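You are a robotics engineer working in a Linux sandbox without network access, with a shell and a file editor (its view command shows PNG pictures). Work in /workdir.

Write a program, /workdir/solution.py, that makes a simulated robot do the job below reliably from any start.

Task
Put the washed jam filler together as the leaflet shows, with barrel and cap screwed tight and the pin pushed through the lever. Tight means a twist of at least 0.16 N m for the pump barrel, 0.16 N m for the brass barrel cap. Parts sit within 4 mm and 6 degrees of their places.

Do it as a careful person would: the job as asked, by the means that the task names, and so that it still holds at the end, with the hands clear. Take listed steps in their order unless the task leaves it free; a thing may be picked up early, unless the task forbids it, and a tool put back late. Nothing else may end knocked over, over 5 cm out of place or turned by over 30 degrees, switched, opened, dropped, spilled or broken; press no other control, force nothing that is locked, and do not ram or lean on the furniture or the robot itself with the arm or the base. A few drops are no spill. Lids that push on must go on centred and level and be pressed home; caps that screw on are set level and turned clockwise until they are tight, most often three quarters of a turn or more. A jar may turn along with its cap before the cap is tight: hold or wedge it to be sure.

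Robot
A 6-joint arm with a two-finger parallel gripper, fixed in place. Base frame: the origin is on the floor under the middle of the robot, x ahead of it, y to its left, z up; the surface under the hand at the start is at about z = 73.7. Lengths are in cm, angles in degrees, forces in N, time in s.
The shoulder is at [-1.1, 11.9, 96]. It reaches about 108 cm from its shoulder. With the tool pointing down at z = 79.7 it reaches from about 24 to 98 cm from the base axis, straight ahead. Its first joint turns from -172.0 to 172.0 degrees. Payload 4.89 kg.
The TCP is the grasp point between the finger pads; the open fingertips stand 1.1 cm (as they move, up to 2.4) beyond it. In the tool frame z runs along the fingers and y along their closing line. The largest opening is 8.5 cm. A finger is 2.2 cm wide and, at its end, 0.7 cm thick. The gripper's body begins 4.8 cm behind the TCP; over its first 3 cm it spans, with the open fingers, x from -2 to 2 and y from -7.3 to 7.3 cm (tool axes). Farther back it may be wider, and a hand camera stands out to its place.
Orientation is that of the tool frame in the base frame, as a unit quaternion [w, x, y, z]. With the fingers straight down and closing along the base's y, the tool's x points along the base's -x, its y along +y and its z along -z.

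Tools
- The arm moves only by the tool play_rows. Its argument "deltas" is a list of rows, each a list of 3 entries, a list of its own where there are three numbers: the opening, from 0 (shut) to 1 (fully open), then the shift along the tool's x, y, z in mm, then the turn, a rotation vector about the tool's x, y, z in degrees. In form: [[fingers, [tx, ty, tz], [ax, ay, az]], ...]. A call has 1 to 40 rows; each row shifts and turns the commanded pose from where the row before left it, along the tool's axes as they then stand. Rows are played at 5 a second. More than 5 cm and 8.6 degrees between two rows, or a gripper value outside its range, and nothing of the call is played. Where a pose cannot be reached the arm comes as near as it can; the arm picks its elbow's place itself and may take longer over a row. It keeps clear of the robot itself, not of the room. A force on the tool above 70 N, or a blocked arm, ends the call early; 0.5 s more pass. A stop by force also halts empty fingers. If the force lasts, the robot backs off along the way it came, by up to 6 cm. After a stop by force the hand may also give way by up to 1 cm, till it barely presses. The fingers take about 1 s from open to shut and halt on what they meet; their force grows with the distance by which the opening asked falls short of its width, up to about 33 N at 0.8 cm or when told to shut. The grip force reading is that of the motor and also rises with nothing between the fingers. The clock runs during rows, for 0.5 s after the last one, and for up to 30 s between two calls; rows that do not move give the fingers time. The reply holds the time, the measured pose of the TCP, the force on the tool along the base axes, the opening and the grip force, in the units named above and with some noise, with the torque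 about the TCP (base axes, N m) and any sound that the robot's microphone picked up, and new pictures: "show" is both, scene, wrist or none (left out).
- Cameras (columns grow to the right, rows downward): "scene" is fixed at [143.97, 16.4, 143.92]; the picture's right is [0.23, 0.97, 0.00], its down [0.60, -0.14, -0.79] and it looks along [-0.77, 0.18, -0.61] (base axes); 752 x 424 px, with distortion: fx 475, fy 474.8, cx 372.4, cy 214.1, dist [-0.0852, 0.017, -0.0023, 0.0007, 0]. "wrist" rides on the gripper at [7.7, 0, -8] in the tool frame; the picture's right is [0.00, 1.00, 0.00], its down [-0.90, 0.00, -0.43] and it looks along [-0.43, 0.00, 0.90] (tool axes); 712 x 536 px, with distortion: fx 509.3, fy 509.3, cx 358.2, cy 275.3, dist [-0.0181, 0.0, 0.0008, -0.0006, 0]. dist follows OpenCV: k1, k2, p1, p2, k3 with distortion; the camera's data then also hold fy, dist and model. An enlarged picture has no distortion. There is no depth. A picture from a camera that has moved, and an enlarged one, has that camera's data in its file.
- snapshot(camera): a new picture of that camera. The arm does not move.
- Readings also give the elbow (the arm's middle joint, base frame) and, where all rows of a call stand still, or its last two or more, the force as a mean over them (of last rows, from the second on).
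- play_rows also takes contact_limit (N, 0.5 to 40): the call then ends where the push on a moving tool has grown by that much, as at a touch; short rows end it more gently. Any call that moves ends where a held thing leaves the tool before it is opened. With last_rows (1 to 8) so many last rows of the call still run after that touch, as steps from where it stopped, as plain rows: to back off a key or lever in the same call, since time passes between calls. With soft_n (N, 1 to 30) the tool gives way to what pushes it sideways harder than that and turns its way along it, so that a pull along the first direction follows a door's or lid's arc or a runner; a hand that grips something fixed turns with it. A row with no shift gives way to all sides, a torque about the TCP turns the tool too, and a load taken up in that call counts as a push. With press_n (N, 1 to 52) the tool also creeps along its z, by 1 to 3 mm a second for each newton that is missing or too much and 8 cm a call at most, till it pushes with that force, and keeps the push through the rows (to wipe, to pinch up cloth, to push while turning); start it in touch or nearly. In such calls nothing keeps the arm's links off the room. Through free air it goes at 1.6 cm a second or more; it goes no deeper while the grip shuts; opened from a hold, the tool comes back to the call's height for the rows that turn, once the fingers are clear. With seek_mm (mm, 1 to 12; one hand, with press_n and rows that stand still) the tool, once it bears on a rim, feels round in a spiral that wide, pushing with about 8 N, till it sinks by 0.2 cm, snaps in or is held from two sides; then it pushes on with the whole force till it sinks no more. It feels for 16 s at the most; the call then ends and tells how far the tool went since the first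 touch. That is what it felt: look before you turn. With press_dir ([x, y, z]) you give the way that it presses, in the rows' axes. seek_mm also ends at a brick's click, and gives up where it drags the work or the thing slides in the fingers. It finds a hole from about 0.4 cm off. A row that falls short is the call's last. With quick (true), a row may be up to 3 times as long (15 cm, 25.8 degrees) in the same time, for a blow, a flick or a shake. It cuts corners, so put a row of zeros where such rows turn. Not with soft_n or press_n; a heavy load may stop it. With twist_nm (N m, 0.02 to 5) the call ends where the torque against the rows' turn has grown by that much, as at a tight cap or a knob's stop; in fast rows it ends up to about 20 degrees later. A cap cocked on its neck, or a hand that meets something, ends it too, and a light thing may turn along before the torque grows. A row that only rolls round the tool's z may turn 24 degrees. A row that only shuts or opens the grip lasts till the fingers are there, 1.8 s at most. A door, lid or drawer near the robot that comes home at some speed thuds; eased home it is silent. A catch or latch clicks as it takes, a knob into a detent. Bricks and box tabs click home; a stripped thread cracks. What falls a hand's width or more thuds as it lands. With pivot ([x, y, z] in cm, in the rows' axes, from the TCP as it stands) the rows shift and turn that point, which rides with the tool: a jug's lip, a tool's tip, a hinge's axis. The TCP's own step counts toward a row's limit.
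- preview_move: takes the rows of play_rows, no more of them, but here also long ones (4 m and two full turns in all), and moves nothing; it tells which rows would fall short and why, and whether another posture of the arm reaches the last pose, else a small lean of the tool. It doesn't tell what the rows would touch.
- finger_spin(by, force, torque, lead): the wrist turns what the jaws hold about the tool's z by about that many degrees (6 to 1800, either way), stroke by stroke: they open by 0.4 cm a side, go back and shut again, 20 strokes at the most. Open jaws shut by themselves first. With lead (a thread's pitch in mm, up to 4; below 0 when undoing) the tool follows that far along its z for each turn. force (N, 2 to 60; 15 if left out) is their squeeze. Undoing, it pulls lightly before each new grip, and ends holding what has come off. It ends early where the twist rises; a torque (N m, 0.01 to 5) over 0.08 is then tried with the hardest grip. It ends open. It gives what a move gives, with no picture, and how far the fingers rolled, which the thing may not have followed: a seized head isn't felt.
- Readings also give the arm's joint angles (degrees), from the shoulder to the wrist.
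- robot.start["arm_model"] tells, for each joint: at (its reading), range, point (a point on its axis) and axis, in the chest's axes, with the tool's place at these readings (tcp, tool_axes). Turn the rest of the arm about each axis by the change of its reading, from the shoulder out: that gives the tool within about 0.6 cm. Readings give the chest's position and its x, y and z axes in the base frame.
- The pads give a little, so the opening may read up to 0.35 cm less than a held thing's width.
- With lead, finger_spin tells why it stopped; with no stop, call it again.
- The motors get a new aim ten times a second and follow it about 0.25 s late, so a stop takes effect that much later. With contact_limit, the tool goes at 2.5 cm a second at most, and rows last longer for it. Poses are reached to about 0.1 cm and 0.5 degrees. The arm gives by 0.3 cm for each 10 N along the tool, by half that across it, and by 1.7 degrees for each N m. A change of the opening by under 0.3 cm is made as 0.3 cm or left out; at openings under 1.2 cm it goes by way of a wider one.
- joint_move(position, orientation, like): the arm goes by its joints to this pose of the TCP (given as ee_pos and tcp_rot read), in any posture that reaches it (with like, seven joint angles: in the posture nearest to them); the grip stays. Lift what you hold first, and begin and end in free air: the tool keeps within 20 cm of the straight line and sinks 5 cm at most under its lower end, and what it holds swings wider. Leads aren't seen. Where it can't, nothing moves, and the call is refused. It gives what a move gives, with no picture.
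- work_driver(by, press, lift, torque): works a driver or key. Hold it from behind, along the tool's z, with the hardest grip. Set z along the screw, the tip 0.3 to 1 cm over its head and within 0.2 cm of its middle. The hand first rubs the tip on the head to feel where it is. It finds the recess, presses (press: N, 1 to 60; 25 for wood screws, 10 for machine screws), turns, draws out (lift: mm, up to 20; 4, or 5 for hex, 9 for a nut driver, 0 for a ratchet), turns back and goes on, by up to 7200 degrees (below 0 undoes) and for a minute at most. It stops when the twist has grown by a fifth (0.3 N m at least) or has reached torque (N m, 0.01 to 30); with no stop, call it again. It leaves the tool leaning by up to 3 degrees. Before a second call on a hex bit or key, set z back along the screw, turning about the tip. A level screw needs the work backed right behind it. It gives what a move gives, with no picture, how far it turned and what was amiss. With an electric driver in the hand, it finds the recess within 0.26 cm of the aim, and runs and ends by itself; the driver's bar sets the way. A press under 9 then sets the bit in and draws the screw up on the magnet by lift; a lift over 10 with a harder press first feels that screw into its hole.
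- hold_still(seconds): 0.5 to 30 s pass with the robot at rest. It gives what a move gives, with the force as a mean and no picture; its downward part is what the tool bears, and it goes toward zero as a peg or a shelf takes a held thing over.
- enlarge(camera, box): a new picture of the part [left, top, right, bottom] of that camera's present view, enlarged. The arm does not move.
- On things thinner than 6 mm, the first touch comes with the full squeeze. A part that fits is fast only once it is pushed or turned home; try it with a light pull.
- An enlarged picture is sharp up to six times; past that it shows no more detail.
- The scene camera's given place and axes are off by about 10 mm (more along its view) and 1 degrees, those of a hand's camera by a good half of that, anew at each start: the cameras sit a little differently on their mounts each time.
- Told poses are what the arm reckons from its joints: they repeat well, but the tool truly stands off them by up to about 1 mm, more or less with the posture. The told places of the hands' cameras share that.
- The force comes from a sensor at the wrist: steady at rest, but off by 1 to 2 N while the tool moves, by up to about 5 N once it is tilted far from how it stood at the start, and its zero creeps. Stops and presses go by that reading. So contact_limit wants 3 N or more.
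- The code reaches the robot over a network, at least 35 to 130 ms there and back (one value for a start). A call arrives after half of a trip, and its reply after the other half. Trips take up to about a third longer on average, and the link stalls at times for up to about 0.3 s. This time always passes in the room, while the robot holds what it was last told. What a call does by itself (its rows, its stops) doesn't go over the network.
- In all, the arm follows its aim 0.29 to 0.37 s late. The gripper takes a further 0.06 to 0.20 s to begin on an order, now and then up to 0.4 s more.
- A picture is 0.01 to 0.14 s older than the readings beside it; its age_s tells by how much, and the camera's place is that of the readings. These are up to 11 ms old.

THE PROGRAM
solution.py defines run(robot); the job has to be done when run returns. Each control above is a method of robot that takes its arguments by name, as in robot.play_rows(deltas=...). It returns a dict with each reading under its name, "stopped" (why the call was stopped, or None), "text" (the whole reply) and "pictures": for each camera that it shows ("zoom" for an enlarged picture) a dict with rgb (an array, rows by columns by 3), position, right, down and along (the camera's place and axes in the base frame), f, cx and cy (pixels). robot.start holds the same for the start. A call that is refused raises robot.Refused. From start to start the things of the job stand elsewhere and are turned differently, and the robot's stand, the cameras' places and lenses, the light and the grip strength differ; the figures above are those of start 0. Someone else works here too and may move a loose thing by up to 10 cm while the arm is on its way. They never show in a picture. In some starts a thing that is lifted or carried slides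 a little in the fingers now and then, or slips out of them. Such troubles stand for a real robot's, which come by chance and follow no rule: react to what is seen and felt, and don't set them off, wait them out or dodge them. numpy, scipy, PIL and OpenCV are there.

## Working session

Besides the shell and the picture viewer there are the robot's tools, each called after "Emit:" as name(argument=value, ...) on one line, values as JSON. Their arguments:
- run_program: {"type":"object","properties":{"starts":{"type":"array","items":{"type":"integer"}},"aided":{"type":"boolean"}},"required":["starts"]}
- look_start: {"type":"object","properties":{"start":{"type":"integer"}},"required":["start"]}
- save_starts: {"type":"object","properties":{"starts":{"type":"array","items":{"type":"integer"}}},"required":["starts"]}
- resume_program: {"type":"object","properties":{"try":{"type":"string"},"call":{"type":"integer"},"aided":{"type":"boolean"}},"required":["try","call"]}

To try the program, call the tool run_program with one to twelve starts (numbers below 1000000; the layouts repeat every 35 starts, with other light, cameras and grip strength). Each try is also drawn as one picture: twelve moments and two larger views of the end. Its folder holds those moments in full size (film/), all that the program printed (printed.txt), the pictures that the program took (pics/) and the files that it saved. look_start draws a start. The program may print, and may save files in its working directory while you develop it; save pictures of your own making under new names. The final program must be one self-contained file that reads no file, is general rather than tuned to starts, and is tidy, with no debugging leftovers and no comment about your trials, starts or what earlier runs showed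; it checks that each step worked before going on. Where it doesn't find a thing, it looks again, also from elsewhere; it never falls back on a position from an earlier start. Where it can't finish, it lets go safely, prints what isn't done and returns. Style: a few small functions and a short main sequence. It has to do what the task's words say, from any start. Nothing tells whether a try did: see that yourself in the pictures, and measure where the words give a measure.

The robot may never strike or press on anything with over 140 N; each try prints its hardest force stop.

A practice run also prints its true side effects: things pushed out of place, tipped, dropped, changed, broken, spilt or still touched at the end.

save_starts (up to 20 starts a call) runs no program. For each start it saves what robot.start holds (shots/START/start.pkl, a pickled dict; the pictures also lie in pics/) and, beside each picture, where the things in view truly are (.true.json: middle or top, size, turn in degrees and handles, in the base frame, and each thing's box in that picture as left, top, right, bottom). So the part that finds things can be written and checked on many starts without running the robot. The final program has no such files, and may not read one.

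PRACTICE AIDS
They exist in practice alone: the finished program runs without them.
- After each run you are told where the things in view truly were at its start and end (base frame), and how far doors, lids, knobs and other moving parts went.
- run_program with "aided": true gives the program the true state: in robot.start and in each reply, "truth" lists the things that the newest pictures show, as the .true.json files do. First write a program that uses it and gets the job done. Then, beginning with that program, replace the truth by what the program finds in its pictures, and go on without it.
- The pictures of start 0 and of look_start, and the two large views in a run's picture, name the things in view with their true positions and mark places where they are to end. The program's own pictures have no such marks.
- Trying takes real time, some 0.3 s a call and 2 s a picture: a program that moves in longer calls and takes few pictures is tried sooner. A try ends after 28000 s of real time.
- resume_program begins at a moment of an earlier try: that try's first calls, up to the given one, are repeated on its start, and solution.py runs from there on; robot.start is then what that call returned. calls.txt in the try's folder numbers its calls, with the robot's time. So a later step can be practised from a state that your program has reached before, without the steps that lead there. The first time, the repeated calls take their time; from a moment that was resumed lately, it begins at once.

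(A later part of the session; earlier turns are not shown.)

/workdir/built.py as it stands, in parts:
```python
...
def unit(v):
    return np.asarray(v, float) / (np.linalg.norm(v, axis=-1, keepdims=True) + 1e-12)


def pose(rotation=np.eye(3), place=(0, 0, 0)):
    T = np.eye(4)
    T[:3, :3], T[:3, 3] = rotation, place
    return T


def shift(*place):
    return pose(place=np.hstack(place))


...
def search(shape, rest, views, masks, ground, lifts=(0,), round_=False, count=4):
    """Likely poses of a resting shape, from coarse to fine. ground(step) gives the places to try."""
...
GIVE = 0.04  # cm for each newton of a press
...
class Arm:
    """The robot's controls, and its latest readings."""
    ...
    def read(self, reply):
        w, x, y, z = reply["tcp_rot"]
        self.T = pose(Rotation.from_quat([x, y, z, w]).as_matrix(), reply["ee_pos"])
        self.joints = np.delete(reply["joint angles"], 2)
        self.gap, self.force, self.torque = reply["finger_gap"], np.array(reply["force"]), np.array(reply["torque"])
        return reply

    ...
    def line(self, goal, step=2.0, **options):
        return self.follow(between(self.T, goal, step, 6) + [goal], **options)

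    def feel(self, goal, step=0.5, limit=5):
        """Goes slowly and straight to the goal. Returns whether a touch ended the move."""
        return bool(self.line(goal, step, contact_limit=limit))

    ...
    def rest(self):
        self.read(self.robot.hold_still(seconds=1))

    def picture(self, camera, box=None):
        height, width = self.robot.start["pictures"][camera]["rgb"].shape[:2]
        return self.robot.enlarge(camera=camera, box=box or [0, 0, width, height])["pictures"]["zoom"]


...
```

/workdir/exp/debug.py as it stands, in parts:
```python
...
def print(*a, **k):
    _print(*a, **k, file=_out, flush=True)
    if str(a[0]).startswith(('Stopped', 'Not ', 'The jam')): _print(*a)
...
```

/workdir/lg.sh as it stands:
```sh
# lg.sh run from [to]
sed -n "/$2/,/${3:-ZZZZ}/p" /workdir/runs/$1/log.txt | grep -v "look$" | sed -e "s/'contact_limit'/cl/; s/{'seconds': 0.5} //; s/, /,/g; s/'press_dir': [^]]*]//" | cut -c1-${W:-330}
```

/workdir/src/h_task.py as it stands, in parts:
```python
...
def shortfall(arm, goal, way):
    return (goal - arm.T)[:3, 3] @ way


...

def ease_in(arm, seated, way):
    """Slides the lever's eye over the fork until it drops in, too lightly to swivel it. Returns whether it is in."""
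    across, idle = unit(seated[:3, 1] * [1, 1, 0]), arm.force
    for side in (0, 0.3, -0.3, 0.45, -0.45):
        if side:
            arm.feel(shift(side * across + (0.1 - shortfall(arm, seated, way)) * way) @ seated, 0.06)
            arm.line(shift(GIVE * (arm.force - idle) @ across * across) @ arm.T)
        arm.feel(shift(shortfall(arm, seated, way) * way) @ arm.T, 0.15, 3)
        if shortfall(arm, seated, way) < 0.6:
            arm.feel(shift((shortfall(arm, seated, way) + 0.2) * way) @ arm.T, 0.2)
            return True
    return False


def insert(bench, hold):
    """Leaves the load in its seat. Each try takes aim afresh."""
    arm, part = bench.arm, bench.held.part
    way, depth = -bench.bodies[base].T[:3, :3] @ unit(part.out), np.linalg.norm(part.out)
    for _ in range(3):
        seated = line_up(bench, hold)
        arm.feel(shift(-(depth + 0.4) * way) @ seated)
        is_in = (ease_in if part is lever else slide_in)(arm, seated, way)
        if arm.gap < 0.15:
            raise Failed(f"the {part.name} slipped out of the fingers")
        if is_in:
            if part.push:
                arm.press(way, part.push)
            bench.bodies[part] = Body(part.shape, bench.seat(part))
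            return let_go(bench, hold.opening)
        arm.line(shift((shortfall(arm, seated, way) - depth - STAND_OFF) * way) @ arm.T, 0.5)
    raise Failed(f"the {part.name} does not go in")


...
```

```bash
cd /workdir && grep -E "fit (base|leaflet)|camera" runs/039_start1020/log.txt | cut -c1-250; echo; W=170 ./lg.sh 039_start1015 "== lever" "== pin" | grep -vE "look|^  #.*play[0-9]+  p.*g8\.[45]" | sed -E 's/stopped in row ([0-9]+).*/STOP \1/' | head -90
```

```text
 fit base 0.59 [35.99 58.45 82.56] z[-0.01  0.01  1.  ] [3, 5, 7, 9, 11, 13, 15, 17, 19, 21]   [] 14s
 fit leaflet 0.68 [ 4.49 33.34 86.76] z[0. 0. 1.] [3, 5, 7, 9, 11, 13, 15, 17, 19, 21]   [] 2s
 camera [-0.34 -0.24 -0.18] [-0.45  0.05  0.48] hand [-0.04 -0.03 -0.02] base [34.29 58.48 73.31] z[0. 0. 1.] x[-1.    0.05  0.  ] [0.64, 0.65, 0.73, 0.65, 0.74]
 fit leaflet 0.77 [ 4.75 33.71 86.64] z[-0. -0.  1.] [424, 426]   [0.16] 2s
 fit leaflet 0.76 [ 4.81 33.71 86.88] z[ 0.   -0.01  1.  ] [429] True 
 fit leaflet 0.67 [ 4.71 33.69 86.93] z[-0.   -0.01  1.  ] [431] True 
 fit leaflet 0.75 [-2.16 43.19 87.15] z[ 0.   -0.01  1.  ] [436] True 
 fit leaflet 0.80 [-2.16 43.23 86.6 ] z[-0. -0.  1.] [544, 546]   [] 2s
 fit leaflet 0.74 [-2.18 43.34 86.69] z[ 0. -0.  1.] [549] True 
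 fit leaflet 0.66 [-2.24 43.24 86.96] z[-0.   -0.01  1.  ] [551] True 
 fit leaflet 0.77 [ 4.13 34.14 87.14] z[ 0.   -0.01  1.  ] [556] True 

== lever after call 369
 fit lever 0.86 [90.26 14.64 76.21] z[-0.58  0.81  0.  ] [371,373]   [] 3s
 plan 0.3s cost 0.5 open 3.0 tilt 0 q[  0.  64.  45. 108.  90.  55.] cost 1.0 open 3.0 tilt 0 q[ 18.  38.  71. 109.  90.  70.] [-2.04  0.    6.2 ] 
  #374 t919 play3  p[84.83,12.91,91.99] F[-0.19,0.47,-0.02] M[-0.06,-0.01,-0.02] g2.91/0.1 
  #375 t922 play11  p[91.0,13.76,83.2] F[-0.1,0.1,0.1] M[-0.02,0.01,-0.01] g2.91/0.1 
 fit lever 0.85 [90.3  14.62 76.06] z[-0.59  0.81  0.  ] [376] True 
  #377 t926 play11 {cl: 5} p[91.06,13.64,78.18] F[-0.5,0.2,0.4] M[0.0,-0.03,0.01] g2.91/0.1 
 fit lever 0.81 [90.26 14.69 76.14] z[-0.59  0.81  0.04] [378] True 
  #379 t927 play3  p[91.05,13.62,78.17] F[-0.54,-0.03,0.07] M[0.03,-0.06,0.0] g0.99/34.7 
  #380 t930 play8 {cl: 15} p[91.06,13.62,81.21] F[-0.2,0.3,-1.4] M[-0.04,-0.01,-0.01] g0.99/35.2 
   held 0.98 [ 0.02 -0.03 -0.05] [0.2 0.3 0.1] loose 0.82 [ 0.12 -0.02  0.06] [ 0.3  2.4 -0.1] 0.4s
  #382 t937 play29  p[71.68,35.0,96.1] F[-0.3,0.3,-1.1] M[-0.02,-0.01,0.0] g0.99/35.0 
   held 0.97 [-0.01 -0.02 -0.02] [-0.   0.2 -0. ] loose 0.82 [-0.01 -0.03 -0.16] [-0.1 -1.2  0.1] 0.4s
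   base 0.79 moved [-0.03 -0.01  0.01]
  #384 t939 play3 {cl: 5} p[71.67,35.03,95.31] F[-0.2,0.1,-1.5] M[0.01,-0.02,0.01] g0.99/34.9 
  #385 t941 play19 {cl: 3} p[71.68,34.97,94.65] F[0.0,0.5,0.6] M[-0.17,-0.08,0.01] g0.99/34.6 STOP 7
  #386 t943 play7 {cl: 5} p[71.91,35.11,94.66] F[0.0,-1.5,3.0] M[-0.29,-0.12,-0.08] g0.99/35.1 
  #387 t944 play2  p[71.9,35.11,94.66] F[-0.2,-0.7,3.4] M[-0.29,-0.09,-0.07] g0.99/34.7 
  #388 t948 play15 {cl: 3} p[71.9,35.11,93.04] F[0.6,0.2,0.6] M[-0.02,0.06,-0.01] g0.99/35.0 STOP 15
  #389 t949 play4 {cl: 5} p[71.9,35.11,93.03] F[0.1,0.5,0.2] M[0.02,0.08,-0.01] g0.99/33.9 STOP 4
  #390 t951 play3  p[71.89,35.11,93.03] F[0.12,0.24,-0.32] M[-0.01,0.03,0.0] g2.91/0.1 
  #391 t953 play8  p[71.88,35.22,97.99] F[-0.4,0.0,-0.3] M[0.02,-0.03,0.0] g2.91/0.1 
  #392 t955 play6  p[61.96,43.51,109.76] F[0.1,0.3,-0.5] M[-0.05,0.0,-0.02] g2.91/0.0 
 review [394,396,398] base 0.80/0.04 lever 0.31/0.54 lever 0.27/0.54 lever 0.32/0.60 lever 0.34/0.80 lever 0.29/0.49 LOOSE lever
 fit lever 0.53 [71.1  35.7  89.95] z[-0.56  0.82 -0.14] [400,402]   [0.43,0.3] 5s
 plan 0.8s cost 1.4 open 3.0 tilt 20 q[ 20.  50.  48.  82. 102.  79.] cost 0.6 open 3.0 tilt 0 q[ 17.  38.  71. 109.  90.  69.] [-1.79  0.    4.6 ] 
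  #403 t984 play3  p[68.0,30.85,106.68] F[0.47,0.48,-0.08] M[-0.05,0.13,0.02] g2.94/0.1 
  #404 t989 play18  p[73.92,35.27,96.75] F[-1.1,-0.3,-1.0] M[0.0,-0.11,0.0] g2.94/0.0 
 fit lever 0.80 [71.17 36.08 90.22] z[-0.58  0.8  -0.14] [405] True 
  #406 t992 play12 {cl: 5} p[73.01,33.86,92.12] F[-0.9,-0.3,-0.9] M[0.02,-0.09,0.04] g2.94/0.0 
 fit lever 0.83 [71.22 36.12 90.26] z[-0.58  0.8  -0.13] [407] True 
  #408 t994 play3  p[73.01,33.87,92.12] F[-0.76,0.13,-0.74] M[0.03,-0.1,0.03] g0.96/34.9 
  #409 t996 play8 {cl: 15} p[73.0,33.83,95.1] F[-1.1,0.2,-2.4] M[-0.09,-0.11,0.04] g0.96/34.4 
   held 0.88 [0.1  0.05 0.16] [-0.4 -1.1 -0.7] loose 0.83 [ 0.27  0.01 -0.28] [-0.7  1.2 -1. ] 0.4s
  #411 t1000 play13  p[72.62,33.54,96.2] F[0.2,0.6,-0.8] M[-0.1,0.05,0.01] g0.96/35.0 
   held 0.96 [ 0.04  0.01 -0.01] [ 0.4 -0.1  0.4] loose 0.84 [ 0.21 -0.07 -0.71] [ 0.3  1.5 -0.1] 0.4s
   base 0.81 moved [-0.02  0.    0.03]
  #413 t1002 play3 {cl: 5} p[72.57,33.41,95.33] F[0.0,-0.1,-1.1] M[0.02,0.01,0.01] g0.96/34.8 
  #414 t1007 play18 {cl: 3} p[72.59,33.53,92.86] F[-0.5,0.7,-1.2] M[-0.12,-0.06,0.02] g0.96/34.8 
  #415 t1008 play3 {cl: 5} p[72.49,33.57,92.74] F[-0.4,0.6,-0.5] M[-0.13,-0.07,0.0] g0.96/34.5 STOP 3
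  #416 t1010 play3  p[72.49,33.57,92.74] F[-0.42,0.24,-0.14] M[-0.04,-0.04,0.0] g2.94/0.1 
  #417 t1012 play8  p[72.51,33.49,97.75] F[0.3,0.6,0.0] M[-0.09,0.09,0.0] g2.94/0.1 
  #418 t1014 play6  p[59.81,39.72,109.74] F[0.0,-0.1,0.0] M[0.02,0.02,0.0] g2.94/0.0 
 review [420,422,424] base 0.81/0.03 lever 0.15/0.61 lever 0.10/0.38 lever 0.13/0.55 lever 0.09/0.26 lever 0.15/0.51 LOOSE lever
 fit lever 0.77 [54.49 46.56 74.15] z[-0.93 -0.36  0.04] [426,428]   [0.2] 4s
 fit lever 0.82 [54.66 46.47 74.4 ] z[-0.93 -0.36  0.03] [430,432,434]   [] 4s
  #435 t1056 play3  p[58.51,53.48,89.11] F[-0.76,-0.38,-0.54] M[0.02,-0.07,0.01] g0.0/26.6 
  #436 t1064 play32  p[49.13,45.1,80.83] F[-0.1,0.2,0.0] M[-0.01,0.0,0.0] g0.0/26.8 
 fit lever 0.87 [54.64 46.59 74.32] z[-0.93 -0.35  0.04] [437] True 
  #438 t1067 play12 {cl: 4} p[49.05,45.07,77.92] F[0.3,0.3,-0.4] M[-0.03,0.03,0.0] g0.0/26.6 STOP 12
  #439 t1069 play8 {'press_n': 6,} p[49.04,45.1,77.91] F[-1.35,-0.22,5.91] M[-0.12,0.06,-0.04] g0.0/26.6 
  #440 t1073 play15  p[50.16,42.38,77.95] F[-2.5,0.9,6.6] M[-0.04,0.05,0.04] g0.0/26.8 
  #441 t1075 play8  p[50.11,42.26,80.67] F[-0.1,0.1,-0.4] M[-0.02,0.04,0.0] g0.0/26.1 
  #442 t1077 play5  p[56.25,39.28,90.37] F[0.0,0.7,-0.4] M[-0.1,0.04,0.02] g0.0/26.9 
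 fit lever 0.83 [55.26 45.01 74.66] z[-0.93 -0.36  0.01] [444,446]   [] 3s
 plan 0.2s cost 0.8 open 3.0 tilt 2 q[ 31.  42.  91. 132.  92.  10.] cost 1.0 open 3.0 tilt 0 q[ 18.  38.  71. 109.  90.  70.] [-2.04  0.    6.2 ] 
  #447 t1089 play3  p[49.44,45.18,90.29] F[0.41,0.23,-0.45] M[-0.04,0.09,0.0] g2.91/0.1 
  #448 t1091 play5  p[56.3,45.63,81.7] F[-0.6,-0.1,-0.2] M[0.01,-0.07,0.01] g2.91/0.1 
 fit lever 0.89 [55.31 45.07 74.54] z[-0.93 -0.37 -0.  ] [449] True 
  #450 t1094 play12 {cl: 5} p[56.4,45.57,76.66] F[-0.5,0.0,0.0] M[0.02,-0.05,0.0] g2.91/0.1 
 fit lever 0.84 [55.28 45.06 74.51] z[-0.93 -0.37  0.02] [451] True 
  #452 t1096 play3  p[56.39,45.57,76.67] F[-0.3,0.04,-0.05] M[-0.02,-0.03,0.02] g0.99/34.6 
  #453 t1098 play8 {cl: 15} p[56.41,45.57,79.65] F[0.0,0.1,-1.3] M[-0.02,0.02,-0.03] g0.99/34.7 
   held 0.96 [-0.01  0.03 -0.01] [-0.2  0.1 -0.3] loose 0.82 [-0.02  0.04  0.07] [-0.2  0.9 -0.5] 0.4s
  #455 t1106 play31  p[71.58,34.82,96.21] F[-0.4,0.4,-1.2] M[-0.05,-0.02,0.0] g0.99/34.4 
   held 0.98 [ 0.02 -0.01 -0.03] [-0.1  0.2  0.3] loose 0.83 [0.03 0.08 0.65] [-0.4  6.8 -0.6] 0.4s
   base 0.80 moved [0.   0.01 0.02]
  #457 t1108 play3 {cl: 5} p[71.61,35.07,95.39] F[-0.1,-0.1,-1.0] M[0.03,0.0,0.02] g0.99/34.9 
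  #458 t1110 play19 {cl: 3} p[71.61,35.08,94.86] F[-0.5,1.0,-0.3] M[-0.1,-0.05,0.03] g0.99/35.0 STOP 6
  #459 t1112 play7 {cl: 5} p[71.85,35.2,94.83] F[-0.3,-0.3,-0.4] M[-0.1,-0.09,0.0] g0.99/34.8 
  #460 t1113 play2  p[71.85,35.2,94.83] F[-0.5,0.3,0.0] M[-0.1,-0.06,0.01] g0.99/34.8 
  #461 t1114 play15 {cl: 3} p[71.85,35.2,94.81] F[-0.2,0.2,-0.1] M[-0.07,-0.09,0.04] g0.99/35.0 STOP 3
  #462 t1117 play11 {cl: 5} p[71.49,34.85,94.74] F[2.6,1.2,-1.8] M[0.06,-0.06,0.19] g0.99/34.8 
  #463 t1118 play2  p[71.51,34.87,94.72] F[0.9,1.6,-1.1] M[-0.13,-0.06,0.11] g0.99/34.5 
  #464 t1122 play14 {cl: 3} p[71.54,34.93,92.78] F[0.2,0.6,-1.7] M[-0.06,0.0,0.03] g0.99/34.7 
  #465 t1123 play2 {cl: 5} p[71.51,34.93,92.76] F[1.3,2.6,1.5] M[0.04,0.04,0.1] g0.99/34.8 
  #466 t1125 play3  p[71.49,34.9,92.58] F[0.03,0.32,0.15] M[0.04,-0.03,0.01] g2.91/0.1 
  #467 t1127 play8  p[71.5,34.9,97.54] F[-0.2,0.0,0.0] M[-0.02,0.0,-0.02] g2.91/0.0 
  #468 t1129 play6  p[62.0,43.63,109.75] F[-0.1,-0.3,-0.8] M[0.04,-0.01,-0.01] g2.91/0.0 
 review [470,472,474] base 0.80/0.07 lever 0.78/0.69 lever 0.56/0.40 lever 0.47/0.17 lever 0.54/0.75 lever 0.44/0.38
== pin after call 474
```

```bash
cd /workdir && python3 exp/rep.py 039_start1015 .62 383 -394 407 412 -420 456; ls runs/039_start1015/film; grep -E "^ *#(41[4-9]|42[01]) " runs/039_start1015/log.txt | cut -c1-250
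```

```text
00_0s.png
01_62s.png
02_115s.png
03_175s.png
04_251s.png
05_360s.png
06_451s.png
07_625s.png
08_864s.png
09_1123s.png
10_1246s.png
11_1439s.png
  #414 t1007 play18 {'contact_limit': 3} p[72.59, 33.53, 92.86] F[-0.5, 0.7, -1.2] M[-0.12, -0.06, 0.02] g0.96/34.8 
  #415 t1008 play3 {'contact_limit': 5} p[72.49, 33.57, 92.74] F[-0.4, 0.6, -0.5] M[-0.13, -0.07, 0.0] g0.96/34.5 stopped in row 3: the force on the tool changed by as much as was asked; the commanded pose now lies on the row's line, as far along as 
  #416 t1010 play3  p[72.49, 33.57, 92.74] F[-0.42, 0.24, -0.14] M[-0.04, -0.04, 0.0] g2.94/0.1 
  #417 t1012 play8  p[72.51, 33.49, 97.75] F[0.3, 0.6, 0.0] M[-0.09, 0.09, 0.0] g2.94/0.1 
  #418 t1014 play6  p[59.81, 39.72, 109.74] F[0.0, -0.1, 0.0] M[0.02, 0.02, 0.0] g2.94/0.0 
  #419 t1017 play3  p[59.82, 39.69, 109.73] F[0.25, 0.15, 0.07] M[0.0, 0.07, 0.0] g8.53/0.0 
  #420 look
  #421 t1020 play15  p[69.38, 22.92, 109.75] F[0.1, 1.1, -0.1] M[-0.14, 0.02, 0.01] g8.53/0.0 
```

View /workdir/v/a.png

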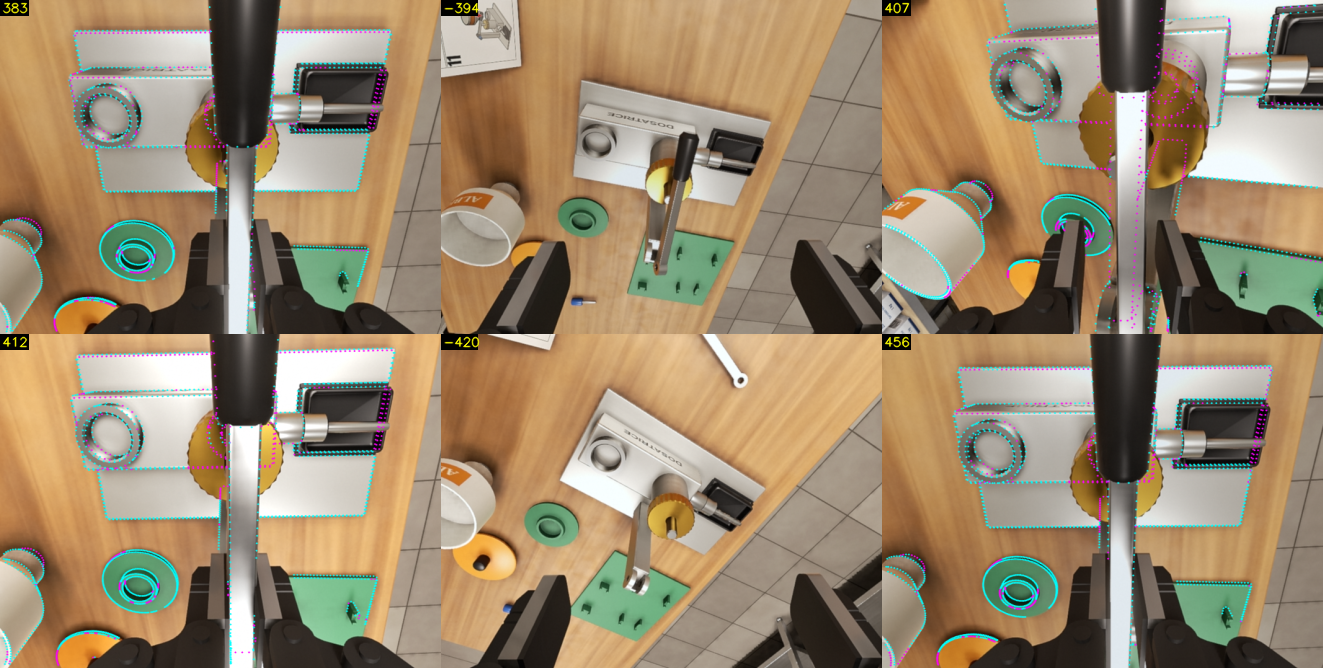

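```bash
cd /workdir && python3 - <<'E'
s=open('src/h_task.py').read()
a=s.index('def ease_in('); b=s.index('def insert(')
s=s[:a]+'''def ease_in(arm, seated, way):
    """Lowers the lever bit by bit, lest it swivel, and slides its eye off a cheek of the fork. Returns whether it is in."""
    arm.rest()
    across, force, torque = unit(seated[:3, 1] * [1, 1, 0]), arm.force, arm.torque

    def hangs_free():
        arm.rest()
        return abs((arm.torque - torque) @ across) < 0.07

    for side in (0.3, -0.3, 0.45, -0.45, 0):
        while (free := hangs_free()) and shortfall(arm, seated, way) > 1.3:
            if arm.feel(shift(0.3 * way) @ arm.T, 0.1, 3):
                break
        if free and shortfall(arm, seated, way) <= 1.3:
            arm.feel(shift((shortfall(arm, seated, way) + 0.2) * way) @ arm.T, 0.2)
            if shortfall(arm, seated, way) < 0.6:
                return True
        arm.feel(shift(side * across + (0.1 - shortfall(arm, seated, way)) * way) @ seated, 0.06)
        arm.line(shift(GIVE * (arm.force - force) @ across * across) @ arm.T)
    return False


'''+s[b:]
open('src/h_task.py','w').write(s)
E
cat > exp/x_lever.py <<'E'

def _run(robot):
    robot.start = robot.play_rows(deltas=[[0, [0, 0, 0], [0, 0, 0]]], show='both')
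    arm = Arm(robot); arm.opening = 0
    home = pose(arm.T[:3, :3], HOME); across = unit(home[:3, 1] * [1, 1, 0])
    for d in (0, 0.2, -0.2, 0.12, -0.12, 0.3, -0.3, 0, 0.2, -0.2):
        seated = shift(d * across) @ home
        arm.line(shift(3.4 * Z) @ seated, 0.5); arm.feel(shift(2.6 * Z) @ seated)
        print('PROBE', d, across)
        r = ease_in(arm, seated, -Z); arm.rest()
        print('RESULT', d, r, (arm.T - home)[:3, 3] @ across, (arm.T - home)[2, 3])
        arm.line(shift(0, 0, home[2, 3] + 3.4 - arm.T[2, 3]) @ arm.T, 0.5)
        arm.picture('wrist')
HOME = [71.52, 34.92, 92.7]
E
./build.sh exp/debug.py exp/x_lever.py
```

```text
2034 solution.py
```

Emit:
resume_program(try="039_start1015", call=383)

```text
start 1015: the program ran to its end; ended at 1297 s after 228 calls; force stops 0; side effects: jf lever is still touched; picture: runs/040_start1015/film.png
truly, at the start (base frame, cm): jam filler base middle [72.3, 34.6, 82.7], turned 127.0 degrees; black drip pan middle [43.0, 67.5, 74.4], turned -149.0 degrees; filling nozzle middle [94.5, 27.6, 75.2], turned 121.0 degrees; red valve middle [55.0, 60.6, 75.1], turned -129.0 degrees; pump spring middle [38.0, 60.8, 75.3], turned -99.0 degrees; white piston middle [51.9, 34.8, 76.3], turned 46.0 degrees; pump lever middle [90.4, 14.5, 76.1], turned 125.0 degrees; pivot pin middle [89.3, -3.2, 74.3], turned -43.0 degrees; jam hopper middle [61.2, 8.8, 79.5], turned -87.0 degrees; orange hopper lid middle [75.3, -0.4, 75.2], turned 137.0 degrees; pump barrel middle [57.0, 44.9, 76.0], turned 106.0 degrees; brass barrel cap middle [67.9, 52.5, 74.4], turned -33.0 degrees; jam filler leaflet middle [29.3, 37.7, 86.8], turned 130.0 degrees
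truly, at the end (base frame, cm): jam filler base middle [72.3, 34.6, 82.7], turned 127.0 degrees; black drip pan middle [78.9, 42.2, 75.6], turned 127.0 degrees; filling nozzle middle [77.6, 41.0, 77.9], turned 125.0 degrees; white piston middle [70.8, 36.0, 87.1], turned 38.0 degrees; pump lever middle [70.8, 35.7, 93.9], turned 127.0 degrees; pivot pin middle [89.3, -3.2, 74.3], turned -43.0 degrees; jam hopper middle [61.2, 8.8, 79.5], turned -87.0 degrees; orange hopper lid middle [75.3, -0.4, 75.2], turned 137.0 degrees; pump barrel middle [70.8, 36.0, 83.1], turned -95.0 degrees; brass barrel cap middle [70.8, 36.0, 86.3], turned -53.0 degrees; green hopper stand middle [73.5, 14.0, 74.2], turned 130.0 degrees; green drying rack middle [94.8, 18.6, 74.8], turned 125.0 degrees; jam filler leaflet middle [29.3, 37.7, 86.8], turned 130.0 degrees
```

```bash
cd /workdir && cat > exp/lv.py <<'E'
import re,sys,numpy as np
A=lambda l,k: np.array(re.search(k+r'\[([^\]]*)\]',l).group(1).split(','),float)
home=np.array(eval(sys.argv[2])); m0=None; ac=None
for l in open(f'runs/{sys.argv[1]}/log.txt'):
    if l.startswith('PROBE'): ac=np.array(l[l.index('[')+1:l.index(']')].split(),float); m0=None; print(l.split()[1],end=': ')
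    elif l.startswith('RESULT'): print(l.split()[2]); ac=None
    elif ac is not None and 'hold0' in l:
        m=A(l,' M')@ac; m0=m if m0 is None else m0; p=A(l,' p')-home
        print(f'({p@ac:.2f},{p[2]:.2f} M{m-m0:.2f})',end=' ')
    elif ac is not None and 'stopped' in l: print('!',end='')
    elif 'Error' in l: print(l)
E
python3 exp/lv.py 040_start1015 "[71.52,34.92,92.7]"
```

```text
0: (-0.03,2.64 M0.00) (-0.03,2.64 M-0.01) (-0.04,2.31 M-0.09) (0.33,2.20 M-0.03) (0.32,2.02 M-0.16) !(0.09,1.84 M-0.02) (0.06,1.56 M-0.00) (0.11,1.20 M0.03) (0.04,-0.06 M-0.00) True
0.2: (0.20,2.62 M0.00) (0.20,2.61 M0.03) (0.17,2.31 M0.09) (0.40,2.21 M0.09) (-0.00,2.11 M0.07) (0.55,2.03 M0.02) !!(-0.08,1.94 M0.07) (-0.06,1.63 M0.01) (-0.03,1.39 M0.05) (-0.03,1.08 M0.10) (0.14,0.91 M0.06) False
-0.2: (-0.15,2.62 M0.00) (-0.15,2.62 M-0.05) (-0.19,2.31 M-0.04) (-0.18,2.05 M0.01) !(0.02,2.01 M-0.18) (-0.43,2.00 M-0.30) (0.21,1.68 M0.05) (0.20,1.44 M-0.02) (0.18,1.06 M0.03) (0.18,-0.02 M0.03) True
0.12: (0.16,2.62 M0.00) (0.16,2.62 M0.02) (0.18,2.29 M0.00) (0.12,2.02 M0.02) (0.14,1.71 M-0.00) (0.16,1.42 M0.01) (0.17,1.09 M0.02) (0.17,-0.02 M0.12) True
-0.12: (-0.09,2.55 M0.00) (-0.08,2.55 M0.01) (-0.09,2.28 M0.04) (-0.13,1.94 M0.06) (-0.16,1.80 M-0.18) (0.16,1.53 M0.03) (0.17,1.26 M0.09) !(0.03,1.21 M0.03) !(0.04,0.01 M0.01) True
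0.3: (0.36,2.65 M0.00) (0.36,2.65 M0.03) (0.35,2.34 M0.04) (0.35,2.06 M-0.03) (0.37,1.79 M-0.06) !(0.54,1.76 M-0.21) (0.06,1.50 M-0.06) (0.08,1.22 M0.00) !(0.09,0.03 M0.03) True
-0.3: (-0.32,2.59 M0.00) (-0.32,2.59 M-0.02) (-0.31,2.31 M-0.05) (-0.31,1.93 M-0.02) (-0.31,1.69 M-0.08) (-0.09,1.68 M-0.30) (-0.59,1.59 M-0.29) (0.14,1.34 M0.00) (0.14,1.07 M-0.05) !(0.12,0.07 M0.05) True
0: (-0.04,2.67 M0.00) (-0.04,2.67 M-0.04) (-0.04,2.30 M0.08) (0.32,2.31 M0.02) (0.31,1.96 M0.05) (0.32,1.69 M0.02) (0.32,1.41 M-0.08) !(0.01,1.26 M-0.05) (0.02,0.05 M0.14) True
0.2: (0.18,2.57 M0.00) (0.18,2.57 M-0.06) (0.19,2.30 M0.01) (0.19,2.01 M-0.02) (0.21,1.71 M-0.04) (0.21,1.43 M-0.09) (0.44,1.43 M-0.31) !(0.03,1.17 M0.00) !(0.04,0.06 M-0.02) True
-0.2: (-0.17,2.61 M0.00) (-0.17,2.61 M0.05) (-0.14,2.31 M-0.02) (-0.14,2.04 M-0.02) (-0.13,1.75 M-0.01) (-0.15,1.42 M-0.02) !!(-0.12,0.34 M-0.01) True
```

```bash
cd /workdir && ls && wc -l src/*.py && cat build.sh && cat src/h_task.py
```

```text
__pycache__
build.sh
built.py
d1.sh
exp
lg.sh
log.txt
mont.py
p1.sh
pics
runs
shots
show.py
sm.sh
solution.py
src
start0
sub.py
tab.py
v
  257 src/a_geometry.py
   94 src/b_models.py
  376 src/c_vision.py
  156 src/d_arm.py
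  161 src/e_parts.py
  371 src/f_bench.py
  189 src/g_plan.py
  341 src/h_task.py
 1945 total
cd /workdir && cat src/[a-z]_*.py $@ > solution.py && python3 -m py_compile solution.py && wc -l solution.py


# ---------------------------------------------------------------- handling parts

TWIST = 0.28  # N m, well over the 0.16 that counts as tight
SEATED = 0.3  # cm that a part may seem to be off its seat
LEAD = 0.24  # cm of thread to a turn


class Load(Body):
    """A part in the fingers, with the hold by which it was taken."""

    def __init__(self, part, hold, tool):
        super().__init__(part.shape, inv(tool) @ hold.tool @ inv(hold.grip.T), on_tool=True)
        self.part, self.hold = part, hold

    def check(self, view):
        """Finds how the part sits in the fingers: it may have slid or turned between the pads."""
        lean = 0.6 if self.part.lifts is ON_RACK else 0.15
        self.expect(self.T, (0.05, 0.1, 0.05, lean, lean, lean))
        tries = [(fit([self], [view], (0.3, 0.12, 0.06)) + 0.15, self.T)]
        down = -view.tool[2, :3] * [1, 0, 1]
        for slide, swivel in itertools.product((0, 0.6, 1.2), (0, -12, 12)):
            slid = Body(self.shape, shift(slide * down) @ turn(Y, swivel, 1.5 * Z) @ self.T, (0.4, 0.08, 0.4, 0.3, 8, 0.3), True)
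            score = fit([slid], [view], (0.5, 0.25, 0.12, 0.06))
            tries.append((score - 0.008 * apart(slid.T, self.T)[1], slid.T))
        score, self.T = max(tries, key=lambda entry: entry[0])
        if score < 0.52:
            raise Failed(f"the {self.part.name} does not sit well in the fingers")

    def tool_for(self, T, planned):
        """The tool's pose, near the planned one, that has the part at T."""
        return self.part.nearest(T, planned @ self.T) @ inv(self.T)


def let_go(bench, opening):
    """Opens the fingers and draws them back as far as the arm has room."""
    arm, bench.held = bench.arm, None
    arm.grip(opening)

    def has_room(T):
        joints = joints_for(T)
        return joints is not None and min(bench.gaps(joints, None, bench.obstacles())) > 0

    arm.follow(list(itertools.takewhile(has_room, between(arm.T, arm.T @ shift(0, 0, -BACK_OFF), 0.7, 6))))


def approach(bench, part, tool, opening):
    """Brings the hand to a pose close by the part, and makes sure that the part is still there."""
    bench.arm.grip(opening)
    bench.travel(tool)
    if not bench.sees(part):
        raise Failed(f"the {part.name} is no longer where it was")


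def take_hold(bench, part, hold):
    arm = bench.arm
    approach(bench, part, hold.tool @ shift(0, 0, -BACK_OFF), hold.opening)
    arm.feel(hold.tool)
    if apart(arm.T, hold.tool)[0] < 0.3 and bench.sees(part, 0.7, FAINT):
        arm.grip(0)
        if abs(arm.gap - hold.grip.width) < (0.13 if part is lever else 0.3):
            return
    let_go(bench, hold.opening)
    raise Failed(f"the fingers missed the {part.name}")


def pick(bench, part, hold):
    take_hold(bench, part, hold)
    del bench.bodies[part]
    bench.fallen.discard(part)
    bench.held = Load(part, hold, bench.arm.T)
    if bench.arm.feel(shift(3 * Z) @ bench.arm.T, limit=15):
        raise Failed(f"the {part.name} did not come up")
    bench.held.check(bench.look())


def set_down(bench, T, hold):
    load = bench.held
    bench.travel(shift(3 * Z) @ load.tool_for(T, hold.tool))
    load.check(bench.look())
    lower(bench, load.tool_for(T, hold.tool), hold.opening)


def lower(bench, tool, opening):
    """Lowers the load until it touches, and leaves it there."""
    arm, load = bench.arm, bench.held
    if not arm.feel(shift(0.5 * Z) @ tool, limit=4):
        arm.feel(shift(-0.1 * Z) @ tool, 0.15, 4)
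    bench.bodies[load.part] = Body(load.shape, arm.T @ load.T)
    let_go(bench, opening)


def line_up(bench, hold):
    """Brings the load before its seat and takes aim. Returns the tool's pose with the part seated."""
    load, home = bench.held, bench.bodies[base]
    seat = bench.seat(load.part)
    out = home.T[:3, :3] @ (load.part.out + STAND_OFF * unit(load.part.out))
    bench.travel(shift(out) @ load.tool_for(seat, hold.tool))
    view = bench.look()
    load.check(view)
    seen = Body(home.shape, home.T, (0.08, 0.08, 0.03, 0.01, 0.01, 0.1))
    if fit([seen], [view], (0.3, 0.12, 0.06), [load]) < 0.35:
        raise Failed("the base is no longer where it was")
    return load.tool_for(seen.T @ inv(home.T) @ seat, hold.tool)


def shortfall(arm, goal, way):
    return (goal - arm.T)[:3, 3] @ way


def slide_in(arm, seated, way):
    """Slides the load into its seat, feeling for the mouth if it lands on the rim. Returns whether it is in."""
    for search_options in ({}, {"seek_mm": 3}, {}):
        arm.feel(shift(0.2 * way) @ seated, 0.2)
        if shortfall(arm, seated, way) < 0.25 or arm.gap < 0.15:
            break
        arm.press(way, 8, **search_options)
        seated = shift(shortfall(arm, seated, way) * way) @ arm.T
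    return shortfall(arm, seated, way) < 0.25


def ease_in(arm, seated, way):
    """Lowers the lever bit by bit, lest it swivel, and slides its eye off a cheek of the fork. Returns whether it is in."""
    arm.rest()
    across, force, torque = unit(seated[:3, 1] * [1, 1, 0]), arm.force, arm.torque

    def hangs_free():
        arm.rest()
        return abs((arm.torque - torque) @ across) < 0.07

    for side in (0.3, -0.3, 0.45, -0.45, 0):
        while (free := hangs_free()) and shortfall(arm, seated, way) > 1.3:
            if arm.feel(shift(0.3 * way) @ arm.T, 0.1, 3):
                break
        if free and shortfall(arm, seated, way) <= 1.3:
            arm.feel(shift((shortfall(arm, seated, way) + 0.2) * way) @ arm.T, 0.2)
            if shortfall(arm, seated, way) < 0.6:
                return True
        arm.feel(shift(side * across + (0.1 - shortfall(arm, seated, way)) * way) @ seated, 0.06)
        arm.line(shift(GIVE * (arm.force - force) @ across * across) @ arm.T)
    return False


def insert(bench, hold):
    """Leaves the load in its seat. Each try takes aim afresh."""
    arm, part = bench.arm, bench.held.part
    way, depth = -bench.bodies[base].T[:3, :3] @ unit(part.out), np.linalg.norm(part.out)
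    for _ in range(3):
        seated = line_up(bench, hold)
        arm.feel(shift(-(depth + 0.4) * way) @ seated)
        is_in = (ease_in if part is lever else slide_in)(arm, seated, way)
        if arm.gap < 0.15:
            raise Failed(f"the {part.name} slipped out of the fingers")
        if is_in:
            if part.push:
                arm.press(way, part.push)
            bench.bodies[part] = Body(part.shape, bench.seat(part))
            return let_go(bench, hold.opening)
        arm.line(shift((shortfall(arm, seated, way) - depth - STAND_OFF) * way) @ arm.T, 0.5)
    raise Failed(f"the {part.name} does not go in")


def shove(bench, part, tool, way):
    arm, body = bench.arm, bench.bodies[part]
    approach(bench, part, shift(3 * Z) @ tool, 0)
    if not arm.feel(tool):
        arm.feel(shift(4.5 * way) @ tool)
        body.T = shift(3.5 * way) @ body.T
    arm.line(shift(3 * Z) @ arm.T, 0.5)


def roll_lever(bench, tool, way):
    """Rolls the flat lever a quarter turn under the fingertips."""
    arm, body = bench.arm, bench.bodies[lever]
    approach(bench, lever, shift(3 * Z) @ tool, 0)
    arm.feel(shift(-0.3 * Z) @ tool, 0.3, 4)
    arm.press(-Z, 6)
    arm.follow(between(arm.aim, shift(3 * way) @ arm.aim, 0.2, 1))
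    arm.line(shift(3 * Z) @ arm.T, 0.5)
    body.T = shift(1.5 * way) @ turn(np.cross(Z, way), 90, body.middle) @ body.T


def slide_leaflet(bench, T):
    """Takes the leaflet by its top edge and slides it over the table to this pose."""
    bench.inspect(leaflet)
    body = bench.bodies[leaflet]
    T = shift((body.T - T)[2, 3] * Z) @ T
    taking, leaving = leaflet_holds(bench, T)
    if not taking:
        raise Failed("there is no way to grip the leaflet")
    take_hold(bench, leaflet, taking)
    bench.arm.feel(leaving.tool, limit=10)
    body.T = bench.arm.T @ inv(taking.grip.T)
    let_go(bench, leaving.opening)
    return leaflet.miss(body.T, T) < 2 and bench.sees(leaflet, 1.5)


def turning_range(bench, part, opening):
    """The longest clockwise run of tool poses round a seated part in which the hand is clear."""
    runs = [[]]
    for yaw in range(0, -720, -5):
        tool = bench.seat(part) @ turn(Z, yaw) @ part.grips[0].T
        joints = joints_for(tool)
        if joints is not None and abs(joints[5]) < 160 and min(bench.gaps(joints, opening, bench.obstacles(part))) > 0.5:
            runs[-1].append(tool)
        else:
            runs.append([])
    return max((run[:25] for run in runs if run), key=lambda run: len(run) - apart(run[0], bench.arm.T)[1] / 60)


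def bears_twist(arm, idle, degrees):
    """Turns on a degree at a time. Returns whether the part then holds against the full twist."""
    for _ in range(degrees):
        arm.follow([arm.aim @ turn(Z, 1)] * 3)
        if arm.torque[2] - idle > TWIST:
            arm.rest()
            if arm.torque[2] - idle > 0.8 * TWIST:
                return True
    return False


def screw_tight(bench, part):
    """Turns the seated part clockwise, stroke by stroke, until it is tight."""
    arm, grip = bench.arm, part.grips[0]
    opening = grip.width + 0.9
    stroke = turning_range(bench, part, opening)
    take_hold(bench, part, Hold(0, stroke[0], opening, grip))
    for count in range(20):
        sunk = shift(-min(part.thread, count * LEAD * 5 * (len(stroke) - 1) / 360) * Z)
        if count:
            arm.grip(opening)
            arm.line(sunk @ stroke[0])
            arm.grip(0)
        idle = arm.torque[2]
        if count == 0 and bears_twist(arm, idle, 4):
            return let_go(bench, opening)
        stopped = arm.follow([sunk @ tool for tool in stroke[1:]], press_n=5, twist_nm=0.15)
        arm.preload = -GIVE * 5 * Z
        if stopped and bears_twist(arm, idle, 35):
            return let_go(bench, opening)
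    let_go(bench, opening)
    raise Failed(f"the {part.name} does not get tight")


def fasten(bench, part):
    if part.thread:
        screw_tight(bench, part)
    bench.join(part)


def advance(bench, part):
    """Makes the next move with a part."""
    T = bench.bodies[part].T
    if min(part.miss(T, bench.seat(part, screwed)) for screwed in (0, 0.5, 1)) < SEATED:
        fasten(bench, part)
    elif lies_flat(part, T) and (stroke := rolling_stroke(bench, T)):
        roll_lever(bench, *stroke)
    elif move := plan_move(bench, part):
        pick(bench, part, move.taking)
        if move.stopover is None:
            insert(bench, move.leaving)
            fasten(bench, part)
            views = bench.review()
            if not bench.missing(part):
                bench.base_views = views
        else:
            set_down(bench, move.stopover, move.leaving)
    elif (aside := leaflet_aside(bench, part)) is not None:
        slide_leaflet(bench, aside)
    elif stroke := shoving_stroke(bench, part):
        shove(bench, part, *stroke)
    else:
        raise Failed(f"there is no way to grip the {part.name}")


def build_up_to(bench, last):
    """Makes a move with the first part that is missing. Returns whether all up to this one are mounted."""
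    for part in bench.missing(last)[:1]:
        bench.inspect(part)
        if bench.upset:
            bench.review()
        if bench.missing(last)[0] is part:
            advance(bench, part)
    return not bench.missing(last)


def free_hand(bench):
    """Puts a load back where it came from. One that has slipped out is to be sought under the hand."""
    arm, load = bench.arm, bench.held
    if load is None:
        return
    arm.rest()
    if arm.gap > 0.15:
        bench.travel(shift(3 * Z) @ load.hold.tool)
        return lower(bench, load.hold.tool, load.hold.opening)
    place = apply(arm.T @ load.T, load.shape.middle)[:2]
    lost = bench.bodies[load.part] = Body(load.shape, shift(place, bench.bodies[table].T[2, 3]) @ load.part.usual[0])
    lost.likeness, bench.held = 0, None
    arm.grip(1.5)


def persist(bench, step, *arguments):
    """Repeats a step until it tells that it is done, and starts afresh with an empty hand where a move goes wrong."""
    trouble, patience, bench.setbacks = Failed("it takes too many moves"), 18, 0
    while patience > 0:
        try:
            free_hand(bench)
            if step(bench, *arguments):
                return
            patience -= 1
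        except Failed as failure:
            print(f"Setback: {failure}.")
            trouble, bench.upset, bench.setbacks = failure, True, bench.setbacks + 1
            patience -= 6 if isinstance(failure, Lost) else 1
    raise trouble


def tidy_up(bench, leaflet_home):
    """Empties the hand, puts the leaflet back if it had to make way, and takes the hand clear."""
    try:
        free_hand(bench)
        if leaflet_home is not None and leaflet.miss(bench.bodies[leaflet].T, leaflet_home) > 2:
            persist(bench, slide_leaflet, leaflet_home)
        bench.rise(35)
    except Failed as failure:
        print(f"Not tidied up: {failure}.")


def run(robot):
    bench, leaflet_home = Bench(Arm(robot)), None
    try:
        bench.survey()
        leaflet_home = bench.bodies[leaflet].T
        for part in ORDER:
            persist(bench, build_up_to, part)
    except Failed as failure:
        print(f"Stopped: {failure}.")
    tidy_up(bench, leaflet_home)
    missing = ", ".join(part.name for part in bench.missing(lid))
    print(f"Not fitted: {missing}." if missing else "The jam filler is put together.")
```

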